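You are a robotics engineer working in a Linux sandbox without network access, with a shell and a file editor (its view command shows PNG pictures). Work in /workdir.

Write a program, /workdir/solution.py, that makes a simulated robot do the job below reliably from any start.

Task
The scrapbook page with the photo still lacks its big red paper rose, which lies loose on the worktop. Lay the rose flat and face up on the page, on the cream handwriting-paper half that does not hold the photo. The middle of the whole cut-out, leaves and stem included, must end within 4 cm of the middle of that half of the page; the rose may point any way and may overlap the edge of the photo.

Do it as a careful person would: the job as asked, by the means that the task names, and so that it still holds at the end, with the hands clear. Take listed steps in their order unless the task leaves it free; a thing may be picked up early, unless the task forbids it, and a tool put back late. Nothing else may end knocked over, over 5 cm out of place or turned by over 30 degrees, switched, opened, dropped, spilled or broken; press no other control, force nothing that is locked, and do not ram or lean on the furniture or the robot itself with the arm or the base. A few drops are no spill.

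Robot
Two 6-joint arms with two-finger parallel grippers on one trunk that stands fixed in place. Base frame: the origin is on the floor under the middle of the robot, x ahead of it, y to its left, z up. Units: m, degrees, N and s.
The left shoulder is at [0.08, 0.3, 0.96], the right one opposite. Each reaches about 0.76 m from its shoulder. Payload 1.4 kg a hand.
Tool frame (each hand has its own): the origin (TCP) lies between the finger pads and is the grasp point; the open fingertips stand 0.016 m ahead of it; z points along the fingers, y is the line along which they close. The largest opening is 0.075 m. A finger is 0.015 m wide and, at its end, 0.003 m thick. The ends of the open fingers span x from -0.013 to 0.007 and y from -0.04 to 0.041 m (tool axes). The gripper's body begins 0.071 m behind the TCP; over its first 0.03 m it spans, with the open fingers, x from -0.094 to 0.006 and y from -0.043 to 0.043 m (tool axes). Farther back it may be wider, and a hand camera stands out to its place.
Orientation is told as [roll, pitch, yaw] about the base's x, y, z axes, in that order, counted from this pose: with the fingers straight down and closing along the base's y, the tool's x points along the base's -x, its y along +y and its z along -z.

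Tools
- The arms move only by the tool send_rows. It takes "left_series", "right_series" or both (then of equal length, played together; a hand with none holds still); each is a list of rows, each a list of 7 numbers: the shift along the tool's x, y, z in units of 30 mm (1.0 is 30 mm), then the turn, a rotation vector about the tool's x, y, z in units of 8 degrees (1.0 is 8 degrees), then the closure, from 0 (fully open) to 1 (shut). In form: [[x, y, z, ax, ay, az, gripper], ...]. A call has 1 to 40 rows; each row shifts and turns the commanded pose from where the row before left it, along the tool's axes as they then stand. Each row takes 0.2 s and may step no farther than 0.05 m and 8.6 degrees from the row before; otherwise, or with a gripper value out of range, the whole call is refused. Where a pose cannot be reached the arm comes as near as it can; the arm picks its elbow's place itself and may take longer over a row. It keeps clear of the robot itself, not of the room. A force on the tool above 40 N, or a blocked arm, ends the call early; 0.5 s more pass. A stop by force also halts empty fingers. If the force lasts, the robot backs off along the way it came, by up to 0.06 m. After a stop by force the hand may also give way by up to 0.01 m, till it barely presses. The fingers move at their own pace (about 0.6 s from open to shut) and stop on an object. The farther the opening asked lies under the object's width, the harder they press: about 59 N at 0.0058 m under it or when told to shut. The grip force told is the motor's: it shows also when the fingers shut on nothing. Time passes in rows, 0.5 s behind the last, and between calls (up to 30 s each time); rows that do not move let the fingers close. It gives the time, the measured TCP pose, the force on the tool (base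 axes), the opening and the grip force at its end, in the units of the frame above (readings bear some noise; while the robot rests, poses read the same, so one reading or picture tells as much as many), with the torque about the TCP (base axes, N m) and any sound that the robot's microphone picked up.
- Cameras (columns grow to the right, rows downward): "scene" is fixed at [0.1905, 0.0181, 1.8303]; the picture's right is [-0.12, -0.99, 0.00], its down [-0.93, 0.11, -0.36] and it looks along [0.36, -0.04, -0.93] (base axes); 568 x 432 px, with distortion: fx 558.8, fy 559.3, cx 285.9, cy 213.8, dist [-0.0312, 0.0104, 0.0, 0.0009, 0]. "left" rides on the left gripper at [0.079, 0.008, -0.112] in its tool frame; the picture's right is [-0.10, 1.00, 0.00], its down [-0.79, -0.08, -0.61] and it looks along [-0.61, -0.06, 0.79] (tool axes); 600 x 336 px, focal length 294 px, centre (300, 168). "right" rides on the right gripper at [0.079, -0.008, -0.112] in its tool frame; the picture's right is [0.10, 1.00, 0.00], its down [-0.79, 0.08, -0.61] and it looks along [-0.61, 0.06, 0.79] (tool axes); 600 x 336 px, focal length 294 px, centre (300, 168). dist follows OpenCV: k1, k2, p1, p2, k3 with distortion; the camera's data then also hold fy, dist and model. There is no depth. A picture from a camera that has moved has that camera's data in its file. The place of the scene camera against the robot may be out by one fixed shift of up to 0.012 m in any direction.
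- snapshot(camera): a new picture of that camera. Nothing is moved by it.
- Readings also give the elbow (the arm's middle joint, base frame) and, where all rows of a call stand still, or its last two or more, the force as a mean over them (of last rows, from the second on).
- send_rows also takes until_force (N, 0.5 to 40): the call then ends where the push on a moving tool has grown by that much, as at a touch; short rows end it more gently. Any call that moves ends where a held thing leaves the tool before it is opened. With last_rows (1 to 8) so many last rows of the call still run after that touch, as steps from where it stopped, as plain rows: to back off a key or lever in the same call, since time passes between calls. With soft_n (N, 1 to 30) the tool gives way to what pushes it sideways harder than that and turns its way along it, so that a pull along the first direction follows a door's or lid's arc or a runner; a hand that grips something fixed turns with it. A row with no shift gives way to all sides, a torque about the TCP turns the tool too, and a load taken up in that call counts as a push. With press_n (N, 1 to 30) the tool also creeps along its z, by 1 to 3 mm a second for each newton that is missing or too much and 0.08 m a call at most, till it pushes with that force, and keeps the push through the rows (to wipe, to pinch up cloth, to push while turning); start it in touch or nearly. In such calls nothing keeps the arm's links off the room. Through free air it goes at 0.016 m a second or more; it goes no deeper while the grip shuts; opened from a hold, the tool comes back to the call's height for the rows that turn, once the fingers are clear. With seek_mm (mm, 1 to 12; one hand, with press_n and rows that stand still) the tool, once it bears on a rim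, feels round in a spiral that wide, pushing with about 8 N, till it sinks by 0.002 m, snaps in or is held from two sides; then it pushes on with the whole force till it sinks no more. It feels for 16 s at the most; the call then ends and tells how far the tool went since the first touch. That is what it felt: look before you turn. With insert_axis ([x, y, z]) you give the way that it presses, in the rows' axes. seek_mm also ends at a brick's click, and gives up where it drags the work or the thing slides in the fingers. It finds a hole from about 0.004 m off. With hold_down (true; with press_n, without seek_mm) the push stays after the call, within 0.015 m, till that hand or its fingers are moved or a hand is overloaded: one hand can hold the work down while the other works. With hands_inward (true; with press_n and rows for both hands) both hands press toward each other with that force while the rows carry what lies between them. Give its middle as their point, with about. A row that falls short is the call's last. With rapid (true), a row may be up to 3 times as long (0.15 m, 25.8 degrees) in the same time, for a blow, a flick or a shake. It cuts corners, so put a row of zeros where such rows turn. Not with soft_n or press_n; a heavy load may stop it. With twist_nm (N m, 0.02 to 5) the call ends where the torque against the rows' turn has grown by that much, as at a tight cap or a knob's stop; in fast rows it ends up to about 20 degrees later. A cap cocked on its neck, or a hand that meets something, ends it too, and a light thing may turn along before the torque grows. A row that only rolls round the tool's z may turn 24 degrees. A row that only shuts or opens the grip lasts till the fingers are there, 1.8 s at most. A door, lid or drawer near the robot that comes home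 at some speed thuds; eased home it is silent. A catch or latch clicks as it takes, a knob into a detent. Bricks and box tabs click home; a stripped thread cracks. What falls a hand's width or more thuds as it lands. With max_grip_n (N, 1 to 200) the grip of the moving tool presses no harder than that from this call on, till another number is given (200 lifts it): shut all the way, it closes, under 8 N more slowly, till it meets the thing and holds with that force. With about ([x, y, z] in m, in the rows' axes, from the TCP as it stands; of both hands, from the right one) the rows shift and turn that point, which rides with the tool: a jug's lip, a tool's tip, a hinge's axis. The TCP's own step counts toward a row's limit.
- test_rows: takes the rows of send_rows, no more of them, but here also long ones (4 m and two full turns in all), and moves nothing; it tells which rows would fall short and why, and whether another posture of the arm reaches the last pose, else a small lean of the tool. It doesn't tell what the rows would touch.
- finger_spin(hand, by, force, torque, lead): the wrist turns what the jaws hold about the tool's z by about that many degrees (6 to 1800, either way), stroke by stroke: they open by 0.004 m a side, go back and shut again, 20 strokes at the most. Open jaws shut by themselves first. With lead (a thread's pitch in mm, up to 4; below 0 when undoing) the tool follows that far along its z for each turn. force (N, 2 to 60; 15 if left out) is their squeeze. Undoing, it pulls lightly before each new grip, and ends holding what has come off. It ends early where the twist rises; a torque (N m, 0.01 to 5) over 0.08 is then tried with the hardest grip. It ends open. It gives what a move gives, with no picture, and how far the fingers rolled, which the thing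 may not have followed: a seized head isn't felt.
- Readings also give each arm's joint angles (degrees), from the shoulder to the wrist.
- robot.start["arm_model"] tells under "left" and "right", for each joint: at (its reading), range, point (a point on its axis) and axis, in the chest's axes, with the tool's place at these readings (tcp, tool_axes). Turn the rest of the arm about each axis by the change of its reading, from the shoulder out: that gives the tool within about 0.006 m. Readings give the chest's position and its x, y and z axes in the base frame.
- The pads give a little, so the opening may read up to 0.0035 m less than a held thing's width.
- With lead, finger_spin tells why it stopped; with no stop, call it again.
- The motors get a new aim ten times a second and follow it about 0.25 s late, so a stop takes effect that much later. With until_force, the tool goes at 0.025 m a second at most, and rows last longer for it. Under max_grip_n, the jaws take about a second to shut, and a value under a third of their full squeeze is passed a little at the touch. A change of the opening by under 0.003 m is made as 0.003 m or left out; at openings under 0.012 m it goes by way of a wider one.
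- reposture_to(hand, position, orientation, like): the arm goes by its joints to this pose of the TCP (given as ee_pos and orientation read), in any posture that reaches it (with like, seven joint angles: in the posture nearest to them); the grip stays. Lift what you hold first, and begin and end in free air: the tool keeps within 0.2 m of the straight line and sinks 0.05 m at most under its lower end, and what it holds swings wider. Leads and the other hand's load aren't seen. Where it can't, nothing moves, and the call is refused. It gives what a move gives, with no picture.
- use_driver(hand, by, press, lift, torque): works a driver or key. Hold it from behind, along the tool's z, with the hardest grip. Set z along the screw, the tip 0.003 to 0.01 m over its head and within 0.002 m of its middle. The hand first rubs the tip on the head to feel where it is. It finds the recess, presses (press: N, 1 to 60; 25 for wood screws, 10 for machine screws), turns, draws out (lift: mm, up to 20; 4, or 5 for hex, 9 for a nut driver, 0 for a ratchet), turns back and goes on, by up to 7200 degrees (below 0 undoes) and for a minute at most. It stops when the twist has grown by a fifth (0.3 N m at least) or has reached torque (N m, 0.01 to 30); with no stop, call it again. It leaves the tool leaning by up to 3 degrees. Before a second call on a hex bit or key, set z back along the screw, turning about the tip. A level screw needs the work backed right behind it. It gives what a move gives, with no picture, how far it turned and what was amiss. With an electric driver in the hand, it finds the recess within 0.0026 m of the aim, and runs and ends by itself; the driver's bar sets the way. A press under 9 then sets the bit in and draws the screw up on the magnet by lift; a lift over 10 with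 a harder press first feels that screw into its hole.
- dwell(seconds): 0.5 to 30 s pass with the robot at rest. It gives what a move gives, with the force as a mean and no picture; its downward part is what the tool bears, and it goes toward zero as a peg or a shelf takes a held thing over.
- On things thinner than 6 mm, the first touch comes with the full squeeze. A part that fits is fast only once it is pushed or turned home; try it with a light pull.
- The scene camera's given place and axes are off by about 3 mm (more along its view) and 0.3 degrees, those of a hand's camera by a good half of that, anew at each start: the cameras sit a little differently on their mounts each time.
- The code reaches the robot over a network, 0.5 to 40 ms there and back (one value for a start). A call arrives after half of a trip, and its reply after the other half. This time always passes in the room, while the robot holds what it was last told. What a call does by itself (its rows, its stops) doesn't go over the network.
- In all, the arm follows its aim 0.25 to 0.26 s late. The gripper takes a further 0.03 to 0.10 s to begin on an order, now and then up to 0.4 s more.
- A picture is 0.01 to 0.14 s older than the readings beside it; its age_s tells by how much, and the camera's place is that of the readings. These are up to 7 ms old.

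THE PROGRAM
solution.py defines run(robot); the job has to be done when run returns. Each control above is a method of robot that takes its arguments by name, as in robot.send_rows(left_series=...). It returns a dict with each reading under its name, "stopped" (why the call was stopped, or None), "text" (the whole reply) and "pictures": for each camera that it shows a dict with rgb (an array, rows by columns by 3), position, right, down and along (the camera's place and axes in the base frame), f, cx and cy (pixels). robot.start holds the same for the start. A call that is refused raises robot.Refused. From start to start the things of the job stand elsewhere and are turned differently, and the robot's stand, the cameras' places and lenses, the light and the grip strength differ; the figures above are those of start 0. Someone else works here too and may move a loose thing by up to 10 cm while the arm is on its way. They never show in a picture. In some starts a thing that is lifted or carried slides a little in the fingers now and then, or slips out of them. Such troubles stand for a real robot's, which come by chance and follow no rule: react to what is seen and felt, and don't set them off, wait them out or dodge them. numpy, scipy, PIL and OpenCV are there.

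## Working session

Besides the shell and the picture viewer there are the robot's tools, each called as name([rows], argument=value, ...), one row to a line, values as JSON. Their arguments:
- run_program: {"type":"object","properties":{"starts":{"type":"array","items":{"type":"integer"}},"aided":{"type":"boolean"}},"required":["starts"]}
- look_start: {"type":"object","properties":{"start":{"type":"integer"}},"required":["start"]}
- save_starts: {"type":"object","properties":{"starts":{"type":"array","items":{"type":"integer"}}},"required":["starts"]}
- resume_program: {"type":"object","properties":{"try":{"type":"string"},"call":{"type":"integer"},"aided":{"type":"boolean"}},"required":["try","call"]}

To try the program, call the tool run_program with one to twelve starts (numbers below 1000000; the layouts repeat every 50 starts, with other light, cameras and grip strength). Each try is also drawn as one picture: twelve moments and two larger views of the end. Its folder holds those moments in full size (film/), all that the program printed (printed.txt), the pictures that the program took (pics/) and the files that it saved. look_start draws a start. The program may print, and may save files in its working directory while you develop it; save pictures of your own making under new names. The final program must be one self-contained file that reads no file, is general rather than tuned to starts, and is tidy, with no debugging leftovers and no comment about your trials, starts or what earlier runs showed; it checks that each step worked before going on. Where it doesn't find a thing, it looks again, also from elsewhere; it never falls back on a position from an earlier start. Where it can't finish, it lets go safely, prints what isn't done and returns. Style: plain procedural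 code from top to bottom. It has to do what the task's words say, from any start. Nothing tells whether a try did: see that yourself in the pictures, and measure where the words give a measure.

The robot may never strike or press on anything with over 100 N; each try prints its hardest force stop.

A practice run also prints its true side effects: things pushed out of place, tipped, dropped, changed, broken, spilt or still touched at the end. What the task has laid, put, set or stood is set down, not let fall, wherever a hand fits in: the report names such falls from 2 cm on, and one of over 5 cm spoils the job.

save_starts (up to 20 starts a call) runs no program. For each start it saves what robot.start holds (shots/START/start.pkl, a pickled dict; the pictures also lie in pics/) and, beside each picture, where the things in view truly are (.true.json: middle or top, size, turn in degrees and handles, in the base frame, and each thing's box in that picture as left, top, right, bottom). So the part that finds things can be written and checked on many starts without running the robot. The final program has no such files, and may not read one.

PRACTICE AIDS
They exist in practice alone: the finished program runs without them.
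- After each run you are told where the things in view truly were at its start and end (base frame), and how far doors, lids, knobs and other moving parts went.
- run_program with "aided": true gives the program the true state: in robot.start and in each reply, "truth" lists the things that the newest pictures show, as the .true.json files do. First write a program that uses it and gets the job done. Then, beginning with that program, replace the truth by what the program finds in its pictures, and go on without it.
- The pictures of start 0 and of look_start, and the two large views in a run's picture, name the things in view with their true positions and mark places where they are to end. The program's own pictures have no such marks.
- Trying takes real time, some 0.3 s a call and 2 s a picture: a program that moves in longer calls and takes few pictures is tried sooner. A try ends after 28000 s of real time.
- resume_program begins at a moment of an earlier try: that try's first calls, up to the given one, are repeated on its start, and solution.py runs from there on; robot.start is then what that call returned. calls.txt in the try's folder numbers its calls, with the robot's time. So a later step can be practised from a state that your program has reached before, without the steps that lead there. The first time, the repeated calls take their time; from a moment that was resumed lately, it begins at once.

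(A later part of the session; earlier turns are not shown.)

run_program(starts=[40,41,42,43,44,45,46,47,48,49])

```text
start 40: the program ran to its end; ended at 51 s after 42 calls; force stops 0; side effects: none; picture: runs/051_start40/film.png
truly, at the start (base frame, m): paper rose middle [0.543, -0.224, 0.903], turned -92.0 degrees; scrapbook page middle [0.57, 0.05, 0.9], turned -90.0 degrees; park photo middle [0.522, 0.008, 0.901], turned -90.0 degrees; foam square middle [0.683, 0.319, 0.901], turned -90.0 degrees; foam square middle [0.683, 0.331, 0.901], turned -90.0 degrees; foam square middle [0.683, 0.343, 0.901], turned -90.0 degrees; foam square middle [0.683, 0.356, 0.901], turned -90.0 degrees; foam square middle [0.695, 0.306, 0.901], turned -90.0 degrees; foam square middle [0.695, 0.294, 0.901], turned -90.0 degrees; foam square middle [0.695, 0.319, 0.901], turned -90.0 degrees; foam square middle [0.695, 0.281, 0.901], turned -90.0 degrees; foam square middle [0.695, 0.331, 0.901], turned -90.0 degrees; foam square middle [0.695, 0.343, 0.901], turned -90.0 degrees; foam square middle [0.695, 0.356, 0.901], turned -90.0 degrees; foam square middle [0.708, 0.306, 0.901], turned -90.0 degrees; foam square middle [0.708, 0.294, 0.901], turned -90.0 degrees
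truly, at the end (base frame, m): paper rose middle [0.573, 0.116, 0.903], turned -51.0 degrees; scrapbook page middle [0.57, 0.05, 0.9], turned -90.0 degrees; top right drawer unit drawer middle [0.627, -0.55, 0.779], slid to 0.0 (shut 0.0, open 0.475); foam square middle [0.683, 0.356, 0.901], turned -90.0 degrees; top left drawer unit drawer middle [0.627, 0.65, 0.779], slid to 0.0 (shut 0.0, open 0.475); foam square middle [0.683, 0.343, 0.901], turned -90.0 degrees; foam square middle [0.695, 0.356, 0.901], turned -90.0 degrees; foam square middle [0.683, 0.331, 0.901], turned -90.0 degrees; foam square middle [0.695, 0.343, 0.901], turned -90.0 degrees; foam square middle [0.683, 0.319, 0.901], turned -90.0 degrees; foam square middle [0.695, 0.331, 0.901], turned -90.0 degrees; foam square middle [0.708, 0.356, 0.901], turned -90.0 degrees; foam square middle [0.708, 0.343, 0.901], turned -90.0 degrees; foam square middle [0.695, 0.319, 0.901], turned -90.0 degrees; foam square middle [0.708, 0.331, 0.901], turned -90.0 degrees; foam square middle [0.72, 0.356, 0.901], turned -90.0 degrees
truly, parts that move: top left drawer unit drawer slides from 0 (shut) to 475 (open) mm: 0 at the start, 0 to 0 on the way, 0 at the end; top right drawer unit drawer slides from 0 (shut) to 475 (open) mm: 0 at the start, 0 to 0 on the way, 0 at the end; top middle drawer unit drawer slides from 0 (shut) to 475 (open) mm: 0 at the start, 0 to 0 on the way, 0 at the end; second middle drawer unit drawer slides from 0 (shut) to 475 (open) mm: 0 at the start, 0 to 0 on the way, 0 at the end
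Done: the rose lies 6 mm from the middle of the page's free half.

start 41: the program ran to its end; ended at 91 s after 76 calls; force stops 0; side effects: none; picture: runs/051_start41/film.png
truly, at the start (base frame, m): paper rose middle [0.58, -0.279, 0.903], turned 111.0 degrees; scrapbook page middle [0.52, 0.05, 0.9], turned -90.0 degrees; park photo middle [0.472, 0.008, 0.901], turned -90.0 degrees; top right drawer unit drawer middle [0.577, -0.55, 0.779], slid to 0.0 (shut 0.0, open 0.475); foam square middle [0.633, 0.319, 0.901], turned -90.0 degrees; foam square middle [0.633, 0.331, 0.901], turned -90.0 degrees; foam square middle [0.633, 0.343, 0.901], turned -90.0 degrees; foam square middle [0.645, 0.281, 0.901], turned -90.0 degrees; foam square middle [0.645, 0.294, 0.901], turned -90.0 degrees; foam square middle [0.645, 0.306, 0.901], turned -90.0 degrees; foam square middle [0.633, 0.356, 0.901], turned -90.0 degrees; foam square middle [0.645, 0.319, 0.901], turned -90.0 degrees; foam square middle [0.645, 0.331, 0.901], turned -90.0 degrees; top middle drawer unit drawer middle [0.577, 0.05, 0.779], slid to 0.0 (shut 0.0, open 0.475); foam square middle [0.658, 0.257, 0.901], turned -90.0 degrees; foam square middle [0.658, 0.269, 0.901], turned -90.0 degrees
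truly, at the end (base frame, m): paper rose middle [0.514, 0.126, 0.904], turned -144.0 degrees; scrapbook page middle [0.52, 0.05, 0.9], turned -90.0 degrees; top right drawer unit drawer middle [0.577, -0.55, 0.779], slid to 0.0 (shut 0.0, open 0.475); foam square middle [0.633, 0.356, 0.901], turned -90.0 degrees; foam square middle [0.633, 0.343, 0.901], turned -90.0 degrees; foam square middle [0.645, 0.356, 0.901], turned -90.0 degrees; foam square middle [0.633, 0.331, 0.901], turned -90.0 degrees; foam square middle [0.645, 0.343, 0.901], turned -90.0 degrees; foam square middle [0.633, 0.319, 0.901], turned -90.0 degrees; foam square middle [0.658, 0.356, 0.901], turned -90.0 degrees; foam square middle [0.645, 0.331, 0.901], turned -90.0 degrees; foam square middle [0.658, 0.343, 0.901], turned -90.0 degrees; foam square middle [0.645, 0.319, 0.901], turned -90.0 degrees; foam square middle [0.67, 0.356, 0.901], turned -90.0 degrees; foam square middle [0.658, 0.331, 0.901], turned -90.0 degrees; foam square middle [0.645, 0.306, 0.901], turned -90.0 degrees
truly, parts that move: top right drawer unit drawer slides from 0 (shut) to 475 (open) mm: 0 at the start, 0 to 0 on the way, 0 at the end; top middle drawer unit drawer slides from 0 (shut) to 475 (open) mm: 0 at the start, 0 to 0 on the way, 0 at the end; top left drawer unit drawer slides from 0 (shut) to 475 (open) mm: 0 at the start, 0 to 0 on the way, 0 at the end; second middle drawer unit drawer slides from 0 (shut) to 475 (open) mm: 0 at the start, 0 to 0 on the way, 0 at the end
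Done: the rose lies 1 mm from the middle of the page's free half.

start 42: the program ran to its end; ended at 87 s after 74 calls; force stops 0; side effects: none; picture: runs/051_start42/film.png
truly, at the start (base frame, m): paper rose middle [0.606, -0.22, 0.903], turned 155.0 degrees; scrapbook page middle [0.62, 0.1, 0.9], turned -90.0 degrees; park photo middle [0.572, 0.058, 0.901], turned -90.0 degrees; foam square middle [0.733, 0.369, 0.901], turned -90.0 degrees; foam square middle [0.733, 0.381, 0.901], turned -90.0 degrees; foam square middle [0.733, 0.393, 0.901], turned -90.0 degrees; foam square middle [0.745, 0.331, 0.901], turned -90.0 degrees; foam square middle [0.745, 0.344, 0.901], turned -90.0 degrees; foam square middle [0.733, 0.406, 0.901], turned -90.0 degrees; foam square middle [0.745, 0.356, 0.901], turned -90.0 degrees; foam square middle [0.745, 0.369, 0.901], turned -90.0 degrees; foam square middle [0.745, 0.381, 0.901], turned -90.0 degrees; top right drawer unit drawer middle [0.677, -0.5, 0.779], slid to 0.0 (shut 0.0, open 0.475); foam square middle [0.745, 0.393, 0.901], turned -90.0 degrees; foam square middle [0.758, 0.307, 0.901], turned -90.0 degrees; foam square middle [0.758, 0.319, 0.901], turned -90.0 degrees
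truly, at the end (base frame, m): paper rose middle [0.614, 0.179, 0.904], turned -128.0 degrees; scrapbook page middle [0.62, 0.1, 0.9], turned -90.0 degrees; top right drawer unit drawer middle [0.677, -0.5, 0.779], slid to 0.0 (shut 0.0, open 0.475); foam square middle [0.733, 0.406, 0.901], turned -90.0 degrees; foam square middle [0.733, 0.393, 0.901], turned -90.0 degrees; foam square middle [0.733, 0.381, 0.901], turned -90.0 degrees; foam square middle [0.745, 0.406, 0.901], turned -90.0 degrees; foam square middle [0.733, 0.369, 0.901], turned -90.0 degrees; foam square middle [0.745, 0.393, 0.901], turned -90.0 degrees; foam square middle [0.745, 0.381, 0.901], turned -90.0 degrees; foam square middle [0.745, 0.369, 0.901], turned -90.0 degrees; foam square middle [0.758, 0.406, 0.901], turned -90.0 degrees; foam square middle [0.758, 0.393, 0.901], turned -90.0 degrees; foam square middle [0.745, 0.356, 0.901], turned -90.0 degrees; foam square middle [0.758, 0.381, 0.901], turned -90.0 degrees; foam square middle [0.745, 0.344, 0.901], turned -90.0 degrees
truly, parts that move: top right drawer unit drawer slides from 0 (shut) to 475 (open) mm: 0 at the start, 0 to 0 on the way, 0 at the end; second right drawer unit drawer slides from 0 (shut) to 475 (open) mm: 0 at the start, 0 to 0 on the way, 0 at the end; top left drawer unit drawer slides from 0 (shut) to 475 (open) mm: 0 at the start, 0 to 0 on the way, 0 at the end; top middle drawer unit drawer slides from 0 (shut) to 475 (open) mm: 0 at the start, 0 to 0 on the way, 0 at the end; second middle drawer unit drawer slides from 0 (shut) to 475 (open) mm: 0 at the start, 0 to 0 on the way, 0 at the end
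Done: the rose lies 3 mm from the middle of the page's free half.

start 43: the program ran to its end; ended at 50 s after 41 calls; force stops 0; side effects: none; picture: runs/051_start43/film.png
truly, at the start (base frame, m): paper rose middle [0.513, -0.298, 0.903], turned -142.0 degrees; scrapbook page middle [0.52, 0.05, 0.9], turned -90.0 degrees; park photo middle [0.472, 0.008, 0.901], turned -90.0 degrees; top right drawer unit drawer middle [0.577, -0.55, 0.779], slid to 0.0 (shut 0.0, open 0.475); foam square middle [0.633, 0.319, 0.901], turned -90.0 degrees; foam square middle [0.633, 0.331, 0.901], turned -90.0 degrees; foam square middle [0.633, 0.343, 0.901], turned -90.0 degrees; foam square middle [0.645, 0.281, 0.901], turned -90.0 degrees; foam square middle [0.645, 0.294, 0.901], turned -90.0 degrees; foam square middle [0.633, 0.356, 0.901], turned -90.0 degrees; foam square middle [0.645, 0.306, 0.901], turned -90.0 degrees; foam square middle [0.645, 0.319, 0.901], turned -90.0 degrees; foam square middle [0.645, 0.331, 0.901], turned -90.0 degrees; top middle drawer unit drawer middle [0.577, 0.05, 0.779], slid to 0.0 (shut 0.0, open 0.475); foam square middle [0.658, 0.257, 0.901], turned -90.0 degrees; foam square middle [0.645, 0.343, 0.901], turned -90.0 degrees
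truly, at the end (base frame, m): paper rose middle [0.523, 0.117, 0.903], turned -44.0 degrees; scrapbook page middle [0.516, 0.047, 0.9], turned -89.0 degrees; top right drawer unit drawer middle [0.577, -0.55, 0.779], slid to 0.0 (shut 0.0, open 0.475); foam square middle [0.633, 0.356, 0.901], turned -90.0 degrees; foam square middle [0.633, 0.343, 0.901], turned -90.0 degrees; foam square middle [0.645, 0.356, 0.901], turned -90.0 degrees; foam square middle [0.633, 0.331, 0.901], turned -90.0 degrees; top left drawer unit drawer middle [0.577, 0.65, 0.779], slid to 0.0 (shut 0.0, open 0.475); foam square middle [0.645, 0.343, 0.901], turned -90.0 degrees; foam square middle [0.633, 0.319, 0.901], turned -90.0 degrees; foam square middle [0.658, 0.356, 0.901], turned -90.0 degrees; foam square middle [0.645, 0.331, 0.901], turned -90.0 degrees; foam square middle [0.658, 0.343, 0.901], turned -90.0 degrees; foam square middle [0.645, 0.319, 0.901], turned -90.0 degrees; foam square middle [0.67, 0.356, 0.901], turned -90.0 degrees; foam square middle [0.658, 0.331, 0.901], turned -90.0 degrees
truly, parts that move: top right drawer unit drawer slides from 0 (shut) to 475 (open) mm: 0 at the start, 0 to 0 on the way, 0 at the end; top middle drawer unit drawer slides from 0 (shut) to 475 (open) mm: 0 at the start, 0 to 0 on the way, 0 at the end; top left drawer unit drawer slides from 0 (shut) to 475 (open) mm: 0 at the start, 0 to 0 on the way, 0 at the end; second middle drawer unit drawer slides from 0 (shut) to 475 (open) mm: 0 at the start, 0 to 0 on the way, 0 at the end
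Done: the rose lies 9 mm from the middle of the page's free half.

start 44: the program ran to its end; ended at 117 s after 99 calls; force stops 0; side effects: none; picture: runs/051_start44/film.png
truly, at the start (base frame, m): paper rose middle [0.539, -0.307, 0.903], turned 166.0 degrees; scrapbook page middle [0.62, 0.0, 0.9], turned -90.0 degrees; foam square middle [0.733, 0.306, 0.901], turned -90.0 degrees; foam square middle [0.733, 0.293, 0.901], turned -90.0 degrees; foam square middle [0.733, 0.281, 0.901], turned -90.0 degrees; foam square middle [0.733, 0.269, 0.901], turned -90.0 degrees; foam square middle [0.745, 0.306, 0.901], turned -90.0 degrees; foam square middle [0.745, 0.293, 0.901], turned -90.0 degrees; foam square middle [0.745, 0.281, 0.901], turned -90.0 degrees; foam square middle [0.745, 0.269, 0.901], turned -90.0 degrees; foam square middle [0.745, 0.256, 0.901], turned -90.0 degrees; foam square middle [0.745, 0.244, 0.901], turned -90.0 degrees; foam square middle [0.745, 0.231, 0.901], turned -90.0 degrees; foam square middle [0.758, 0.306, 0.901], turned -90.0 degrees; foam square middle [0.758, 0.293, 0.901], turned -90.0 degrees; foam square middle [0.758, 0.281, 0.901], turned -90.0 degrees
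truly, at the end (base frame, m): paper rose middle [0.619, 0.073, 0.903], turned -53.0 degrees; scrapbook page middle [0.617, 0.002, 0.9], turned -90.0 degrees; top right drawer unit drawer middle [0.677, -0.6, 0.779], slid to 0.0 (shut 0.0, open 0.475); top left drawer unit drawer middle [0.677, 0.6, 0.779], slid to 0.0 (shut 0.0, open 0.475)
truly, parts that move: top left drawer unit drawer slides from 0 (shut) to 475 (open) mm: 0 at the start, 0 to 0 on the way, 0 at the end; top right drawer unit drawer slides from 0 (shut) to 475 (open) mm: 0 at the start, 0 to 0 on the way, 0 at the end; top middle drawer unit drawer slides from 0 (shut) to 475 (open) mm: 0 at the start, 0 to 0 on the way, 0 at the end; second middle drawer unit drawer slides from 0 (shut) to 475 (open) mm: 0 at the start, 0 to 0 on the way, 0 at the end; second right drawer unit drawer slides from 0 (shut) to 475 (open) mm: 0 at the start, 0 to 0 on the way, 0 at the end
A move ended early: stopped in row 2 (right hand): the held thing left the tool; the commanded pose is now the measured one
The right hand missed or lost the rose (left leaves from the stem); looking again.
Done: the rose lies 3 mm from the middle of the page's free half.

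start 45: the program ran to its end; ended at 87 s after 71 calls; force stops 0; side effects: none; picture: runs/051_start45/film.png
truly, at the start (base frame, m): paper rose middle [0.454, -0.374, 0.903], turned 92.0 degrees; scrapbook page middle [0.52, 0.05, 0.9], turned -90.0 degrees; park photo middle [0.472, 0.008, 0.901], turned -90.0 degrees; top right drawer unit drawer middle [0.577, -0.55, 0.779], slid to 0.0 (shut 0.0, open 0.475); foam square middle [0.645, 0.281, 0.901], turned -90.0 degrees; top middle drawer unit drawer middle [0.577, 0.05, 0.779], slid to 0.0 (shut 0.0, open 0.475); foam square middle [0.658, 0.257, 0.901], turned -90.0 degrees; foam square middle [0.67, 0.244, 0.901], turned -90.0 degrees; foam square liner middle [0.67, 0.3, 0.9], turned -90.0 degrees; foam square middle [0.682, 0.244, 0.901], turned -90.0 degrees; foam square middle [0.695, 0.244, 0.901], turned -90.0 degrees; foam square middle [0.695, 0.269, 0.901], turned -90.0 degrees; second right drawer unit drawer middle [0.577, -0.55, 0.635], slid to 0.0 (shut 0.0, open 0.475); foam square middle [0.707, 0.257, 0.901], turned -90.0 degrees; second middle drawer unit drawer middle [0.577, 0.05, 0.635], slid to 0.0 (shut 0.0, open 0.475)
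truly, at the end (base frame, m): paper rose middle [0.514, 0.126, 0.904], turned -150.0 degrees; scrapbook page middle [0.52, 0.05, 0.9], turned -90.0 degrees; top right drawer unit drawer middle [0.577, -0.55, 0.779], slid to 0.0 (shut 0.0, open 0.475); foam square middle [0.645, 0.281, 0.901], turned -90.0 degrees; foam square liner middle [0.67, 0.3, 0.9], turned -90.0 degrees; foam square middle [0.658, 0.257, 0.901], turned -90.0 degrees; foam square middle [0.67, 0.244, 0.901], turned -90.0 degrees; foam square middle [0.695, 0.269, 0.901], turned -90.0 degrees; foam square middle [0.682, 0.244, 0.901], turned -90.0 degrees
truly, parts that move: top right drawer unit drawer slides from 0 (shut) to 475 (open) mm: 0 at the start, 0 to 0 on the way, 0 at the end; top middle drawer unit drawer slides from 0 (shut) to 475 (open) mm: 0 at the start, 0 to 0 on the way, 0 at the end; second right drawer unit drawer slides from 0 (shut) to 475 (open) mm: 0 at the start, 0 to 0 on the way, 0 at the end; second middle drawer unit drawer slides from 0 (shut) to 475 (open) mm: 0 at the start, 0 to 0 on the way, 0 at the end; top left drawer unit drawer slides from 0 (shut) to 475 (open) mm: 0 at the start, 0 to 0 on the way, 0 at the end
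Done: the rose lies 2 mm from the middle of the page's free half.

start 46: the program ran to its end; ended at 52 s after 41 calls; force stops 0; side effects: none; picture: runs/051_start46/film.png
truly, at the start (base frame, m): paper rose middle [0.506, -0.388, 0.903], turned -157.0 degrees; scrapbook page middle [0.57, 0.05, 0.9], turned -90.0 degrees; park photo middle [0.522, 0.008, 0.901], turned -90.0 degrees; foam square middle [0.683, 0.319, 0.901], turned -90.0 degrees; foam square middle [0.683, 0.331, 0.901], turned -90.0 degrees; foam square middle [0.683, 0.343, 0.901], turned -90.0 degrees; foam square middle [0.683, 0.356, 0.901], turned -90.0 degrees; top right drawer unit drawer middle [0.627, -0.55, 0.779], slid to 0.0 (shut 0.0, open 0.475); foam square middle [0.695, 0.294, 0.901], turned -90.0 degrees; foam square middle [0.695, 0.306, 0.901], turned -90.0 degrees; foam square middle [0.695, 0.281, 0.901], turned -90.0 degrees; foam square middle [0.695, 0.319, 0.901], turned -90.0 degrees; foam square middle [0.695, 0.331, 0.901], turned -90.0 degrees; foam square middle [0.695, 0.343, 0.901], turned -90.0 degrees; foam square middle [0.695, 0.356, 0.901], turned -90.0 degrees; foam square middle [0.708, 0.294, 0.901], turned -90.0 degrees
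truly, at the end (base frame, m): paper rose middle [0.572, 0.119, 0.903], turned -52.0 degrees; scrapbook page middle [0.57, 0.05, 0.9], turned -90.0 degrees; top right drawer unit drawer middle [0.627, -0.55, 0.779], slid to 0.0 (shut 0.0, open 0.475); foam square middle [0.683, 0.356, 0.901], turned -90.0 degrees; foam square middle [0.683, 0.343, 0.901], turned -90.0 degrees; top left drawer unit drawer middle [0.627, 0.65, 0.779], slid to 0.0 (shut 0.0, open 0.475); foam square middle [0.683, 0.331, 0.901], turned -90.0 degrees; foam square middle [0.695, 0.356, 0.901], turned -90.0 degrees; foam square middle [0.695, 0.343, 0.901], turned -90.0 degrees; foam square middle [0.683, 0.319, 0.901], turned -90.0 degrees; foam square middle [0.695, 0.331, 0.901], turned -90.0 degrees; foam square middle [0.708, 0.356, 0.901], turned -90.0 degrees; foam square middle [0.708, 0.343, 0.901], turned -90.0 degrees; foam square middle [0.695, 0.319, 0.901], turned -90.0 degrees; foam square middle [0.708, 0.331, 0.901], turned -90.0 degrees; foam square middle [0.695, 0.306, 0.901], turned -90.0 degrees
truly, parts that move: top right drawer unit drawer slides from 0 (shut) to 475 (open) mm: 0 at the start, 0 to 0 on the way, 0 at the end; top left drawer unit drawer slides from 0 (shut) to 475 (open) mm: 0 at the start, 0 to 0 on the way, 0 at the end; top middle drawer unit drawer slides from 0 (shut) to 475 (open) mm: 0 at the start, 0 to 0 on the way, 0 at the end; second middle drawer unit drawer slides from 0 (shut) to 475 (open) mm: 0 at the start, 0 to 0 on the way, 0 at the end
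Done: the rose lies 3 mm from the middle of the page's free half.

start 47: the program ran to its end; ended at 95 s after 75 calls; force stops 0; side effects: none; picture: runs/051_start47/film.png
truly, at the start (base frame, m): paper rose middle [0.55, -0.272, 0.903], turned 64.0 degrees; scrapbook page middle [0.57, 0.05, 0.9], turned -90.0 degrees; park photo middle [0.522, 0.008, 0.901], turned -90.0 degrees; foam square middle [0.683, 0.319, 0.901], turned -90.0 degrees; foam square middle [0.683, 0.331, 0.901], turned -90.0 degrees; foam square middle [0.683, 0.343, 0.901], turned -90.0 degrees; foam square middle [0.683, 0.356, 0.901], turned -90.0 degrees; foam square middle [0.695, 0.306, 0.901], turned -90.0 degrees; foam square middle [0.695, 0.294, 0.901], turned -90.0 degrees; foam square middle [0.695, 0.319, 0.901], turned -90.0 degrees; foam square middle [0.695, 0.281, 0.901], turned -90.0 degrees; foam square middle [0.695, 0.331, 0.901], turned -90.0 degrees; foam square middle [0.695, 0.343, 0.901], turned -90.0 degrees; foam square middle [0.695, 0.356, 0.901], turned -90.0 degrees; foam square middle [0.708, 0.306, 0.901], turned -90.0 degrees; foam square middle [0.708, 0.294, 0.901], turned -90.0 degrees
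truly, at the end (base frame, m): paper rose middle [0.569, 0.12, 0.903], turned -50.0 degrees; scrapbook page middle [0.57, 0.05, 0.9], turned -90.0 degrees; top right drawer unit drawer middle [0.627, -0.55, 0.779], slid to 0.0 (shut 0.0, open 0.475); foam square middle [0.683, 0.356, 0.901], turned -90.0 degrees; top left drawer unit drawer middle [0.627, 0.65, 0.779], slid to 0.0 (shut 0.0, open 0.475); foam square middle [0.683, 0.343, 0.901], turned -90.0 degrees; foam square middle [0.695, 0.356, 0.901], turned -90.0 degrees; foam square middle [0.683, 0.331, 0.901], turned -90.0 degrees; foam square middle [0.695, 0.343, 0.901], turned -90.0 degrees; foam square middle [0.683, 0.319, 0.901], turned -90.0 degrees; foam square middle [0.695, 0.331, 0.901], turned -90.0 degrees; foam square middle [0.708, 0.356, 0.901], turned -90.0 degrees; foam square middle [0.708, 0.343, 0.901], turned -90.0 degrees; foam square middle [0.695, 0.319, 0.901], turned -90.0 degrees; foam square middle [0.708, 0.331, 0.901], turned -90.0 degrees; foam square middle [0.72, 0.356, 0.901], turned -90.0 degrees
truly, parts that move: top left drawer unit drawer slides from 0 (shut) to 475 (open) mm: 0 at the start, 0 to 0 on the way, 0 at the end; top right drawer unit drawer slides from 0 (shut) to 475 (open) mm: 0 at the start, 0 to 0 on the way, 0 at the end; top middle drawer unit drawer slides from 0 (shut) to 475 (open) mm: 0 at the start, 0 to 0 on the way, 0 at the end; second middle drawer unit drawer slides from 0 (shut) to 475 (open) mm: 0 at the start, 0 to 0 on the way, 0 at the end; second right drawer unit drawer slides from 0 (shut) to 475 (open) mm: 0 at the start, 0 to 0 on the way, 0 at the end
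Done: the rose lies 1 mm from the middle of the page's free half.

start 48: the program ran to its end; ended at 121 s after 103 calls; force stops 0; side effects: none; picture: runs/051_start48/film.png
truly, at the start (base frame, m): paper rose middle [0.53, -0.36, 0.903], turned 41.0 degrees; scrapbook page middle [0.57, 0.05, 0.9], turned -90.0 degrees; park photo middle [0.522, 0.008, 0.901], turned -90.0 degrees; top right drawer unit drawer middle [0.627, -0.55, 0.779], slid to 0.0 (shut 0.0, open 0.475); foam square middle [0.683, 0.319, 0.901], turned -90.0 degrees; foam square middle [0.683, 0.331, 0.901], turned -90.0 degrees; foam square middle [0.683, 0.343, 0.901], turned -90.0 degrees; foam square middle [0.683, 0.356, 0.901], turned -90.0 degrees; foam square middle [0.695, 0.294, 0.901], turned -90.0 degrees; foam square middle [0.695, 0.306, 0.901], turned -90.0 degrees; foam square middle [0.695, 0.281, 0.901], turned -90.0 degrees; foam square middle [0.695, 0.319, 0.901], turned -90.0 degrees; foam square middle [0.695, 0.331, 0.901], turned -90.0 degrees; foam square middle [0.695, 0.343, 0.901], turned -90.0 degrees; foam square middle [0.695, 0.356, 0.901], turned -90.0 degrees; foam square middle [0.708, 0.294, 0.901], turned -90.0 degrees
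truly, at the end (base frame, m): paper rose middle [0.566, 0.126, 0.903], turned -51.0 degrees; scrapbook page middle [0.566, 0.053, 0.9], turned -90.0 degrees; top right drawer unit drawer middle [0.627, -0.55, 0.779], slid to 0.0 (shut 0.0, open 0.475); foam square middle [0.683, 0.356, 0.901], turned -90.0 degrees; top left drawer unit drawer middle [0.627, 0.65, 0.779], slid to 0.0 (shut 0.0, open 0.475); foam square middle [0.683, 0.343, 0.901], turned -90.0 degrees; foam square middle [0.695, 0.356, 0.901], turned -90.0 degrees; foam square middle [0.683, 0.331, 0.901], turned -90.0 degrees; foam square middle [0.695, 0.343, 0.901], turned -90.0 degrees; foam square middle [0.683, 0.319, 0.901], turned -90.0 degrees; foam square middle [0.708, 0.356, 0.901], turned -90.0 degrees; foam square middle [0.695, 0.331, 0.901], turned -90.0 degrees; foam square middle [0.708, 0.343, 0.901], turned -90.0 degrees; foam square middle [0.695, 0.319, 0.901], turned -90.0 degrees; foam square middle [0.708, 0.331, 0.901], turned -90.0 degrees; foam square middle [0.72, 0.356, 0.901], turned -90.0 degrees
truly, parts that move: top right drawer unit drawer slides from 0 (shut) to 475 (open) mm: 0 at the start, 0 to 0 on the way, 0 at the end; top left drawer unit drawer slides from 0 (shut) to 475 (open) mm: 0 at the start, 0 to 0 on the way, 0 at the end; top middle drawer unit drawer slides from 0 (shut) to 475 (open) mm: 0 at the start, 0 to 0 on the way, 0 at the end; second middle drawer unit drawer slides from 0 (shut) to 475 (open) mm: 0 at the start, 0 to 0 on the way, 0 at the end
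Done: the rose lies 1 mm from the middle of the page's free half.

start 49: the program ran to its end; ended at 126 s after 102 calls; force stops 0; side effects: liner was pushed out of place; page was pushed out of place; picture: runs/051_start49/film.png
truly, at the start (base frame, m): paper rose middle [0.53, -0.209, 0.903], turned 17.0 degrees; scrapbook page middle [0.57, 0.1, 0.9], turned -90.0 degrees; park photo middle [0.522, 0.058, 0.901], turned -90.0 degrees; foam square middle [0.683, 0.369, 0.901], turned -90.0 degrees; foam square middle [0.683, 0.381, 0.901], turned -90.0 degrees; foam square middle [0.683, 0.393, 0.901], turned -90.0 degrees; foam square middle [0.695, 0.331, 0.901], turned -90.0 degrees; foam square middle [0.683, 0.406, 0.901], turned -90.0 degrees; foam square middle [0.695, 0.344, 0.901], turned -90.0 degrees; top right drawer unit drawer middle [0.627, -0.5, 0.779], slid to 0.0 (shut 0.0, open 0.475); foam square middle [0.695, 0.356, 0.901], turned -90.0 degrees; top middle drawer unit drawer middle [0.627, 0.1, 0.779], slid to 0.0 (shut 0.0, open 0.475); foam square middle [0.695, 0.369, 0.901], turned -90.0 degrees; foam square middle [0.695, 0.381, 0.901], turned -90.0 degrees; foam square middle [0.695, 0.393, 0.901], turned -90.0 degrees; foam square middle [0.708, 0.307, 0.901], turned -90.0 degrees
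truly, at the end (base frame, m): paper rose middle [0.57, 0.267, 0.904], turned -124.0 degrees; scrapbook page middle [0.577, 0.188, 0.9], turned -91.0 degrees; top right drawer unit drawer middle [0.627, -0.5, 0.779], slid to 0.0 (shut 0.0, open 0.475); foam square middle [0.695, 0.465, 0.901], turned -93.0 degrees; foam square middle [0.694, 0.452, 0.901], turned -93.0 degrees; foam square middle [0.694, 0.44, 0.901], turned -93.0 degrees; foam square middle [0.693, 0.428, 0.901], turned -93.0 degrees; foam square middle [0.707, 0.464, 0.901], turned -93.0 degrees; foam square middle [0.707, 0.452, 0.901], turned -93.0 degrees; foam square middle [0.706, 0.439, 0.901], turned -93.0 degrees; foam square middle [0.706, 0.427, 0.901], turned -93.0 degrees; foam square middle [0.705, 0.415, 0.901], turned -93.0 degrees; foam square middle [0.705, 0.402, 0.901], turned -93.0 degrees; foam square middle [0.72, 0.464, 0.901], turned -93.0 degrees; foam square middle [0.719, 0.451, 0.901], turned -93.0 degrees; foam square middle [0.704, 0.39, 0.901], turned -93.0 degrees
truly, parts that move: top right drawer unit drawer slides from 0 (shut) to 475 (open) mm: 0 at the start, 0 to 0 on the way, 0 at the end; top middle drawer unit drawer slides from 0 (shut) to 475 (open) mm: 0 at the start, 0 to 0 on the way, 0 at the end; second middle drawer unit drawer slides from 0 (shut) to 475 (open) mm: 0 at the start, 0 to 0 on the way, 0 at the end
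Done: the rose lies 5 mm from the middle of the page's free half.
```

```bash
cd /workdir; ls runs/051_start49 runs/051_start49/film runs/051_start49/pics | head -150; cat runs/051_start49/printed.txt; wc -l solution.py
```

```text
runs/051_start49:
calls.txt
film
film.png
pics
printed.txt
solution.py

runs/051_start49/film:
00_0s.png
01_9s.png
02_27s.png
03_39s.png
04_46s.png
05_62s.png
06_71s.png
07_86s.png
08_97s.png
09_111s.png
10_125s.png
11_126s.png

runs/051_start49/pics:
000_left.json
000_left.png
000_right.json
000_right.png
000_scene.json
000_scene.png
008_scene.json
008_scene.png
011_right.json
011_right.png
013_right.json
013_right.png
044_scene.json
044_scene.png
047_right.json
047_right.png
049_right.json
049_right.png
065_scene.json
065_scene.png
081_scene.json
081_scene.png
084_left.json
084_left.png
086_left.json
086_left.png
102_scene.json
102_scene.png
121_scene.json
121_scene.png
Done: the rose lies 5 mm from the middle of the page's free half.
748 solution.py
```

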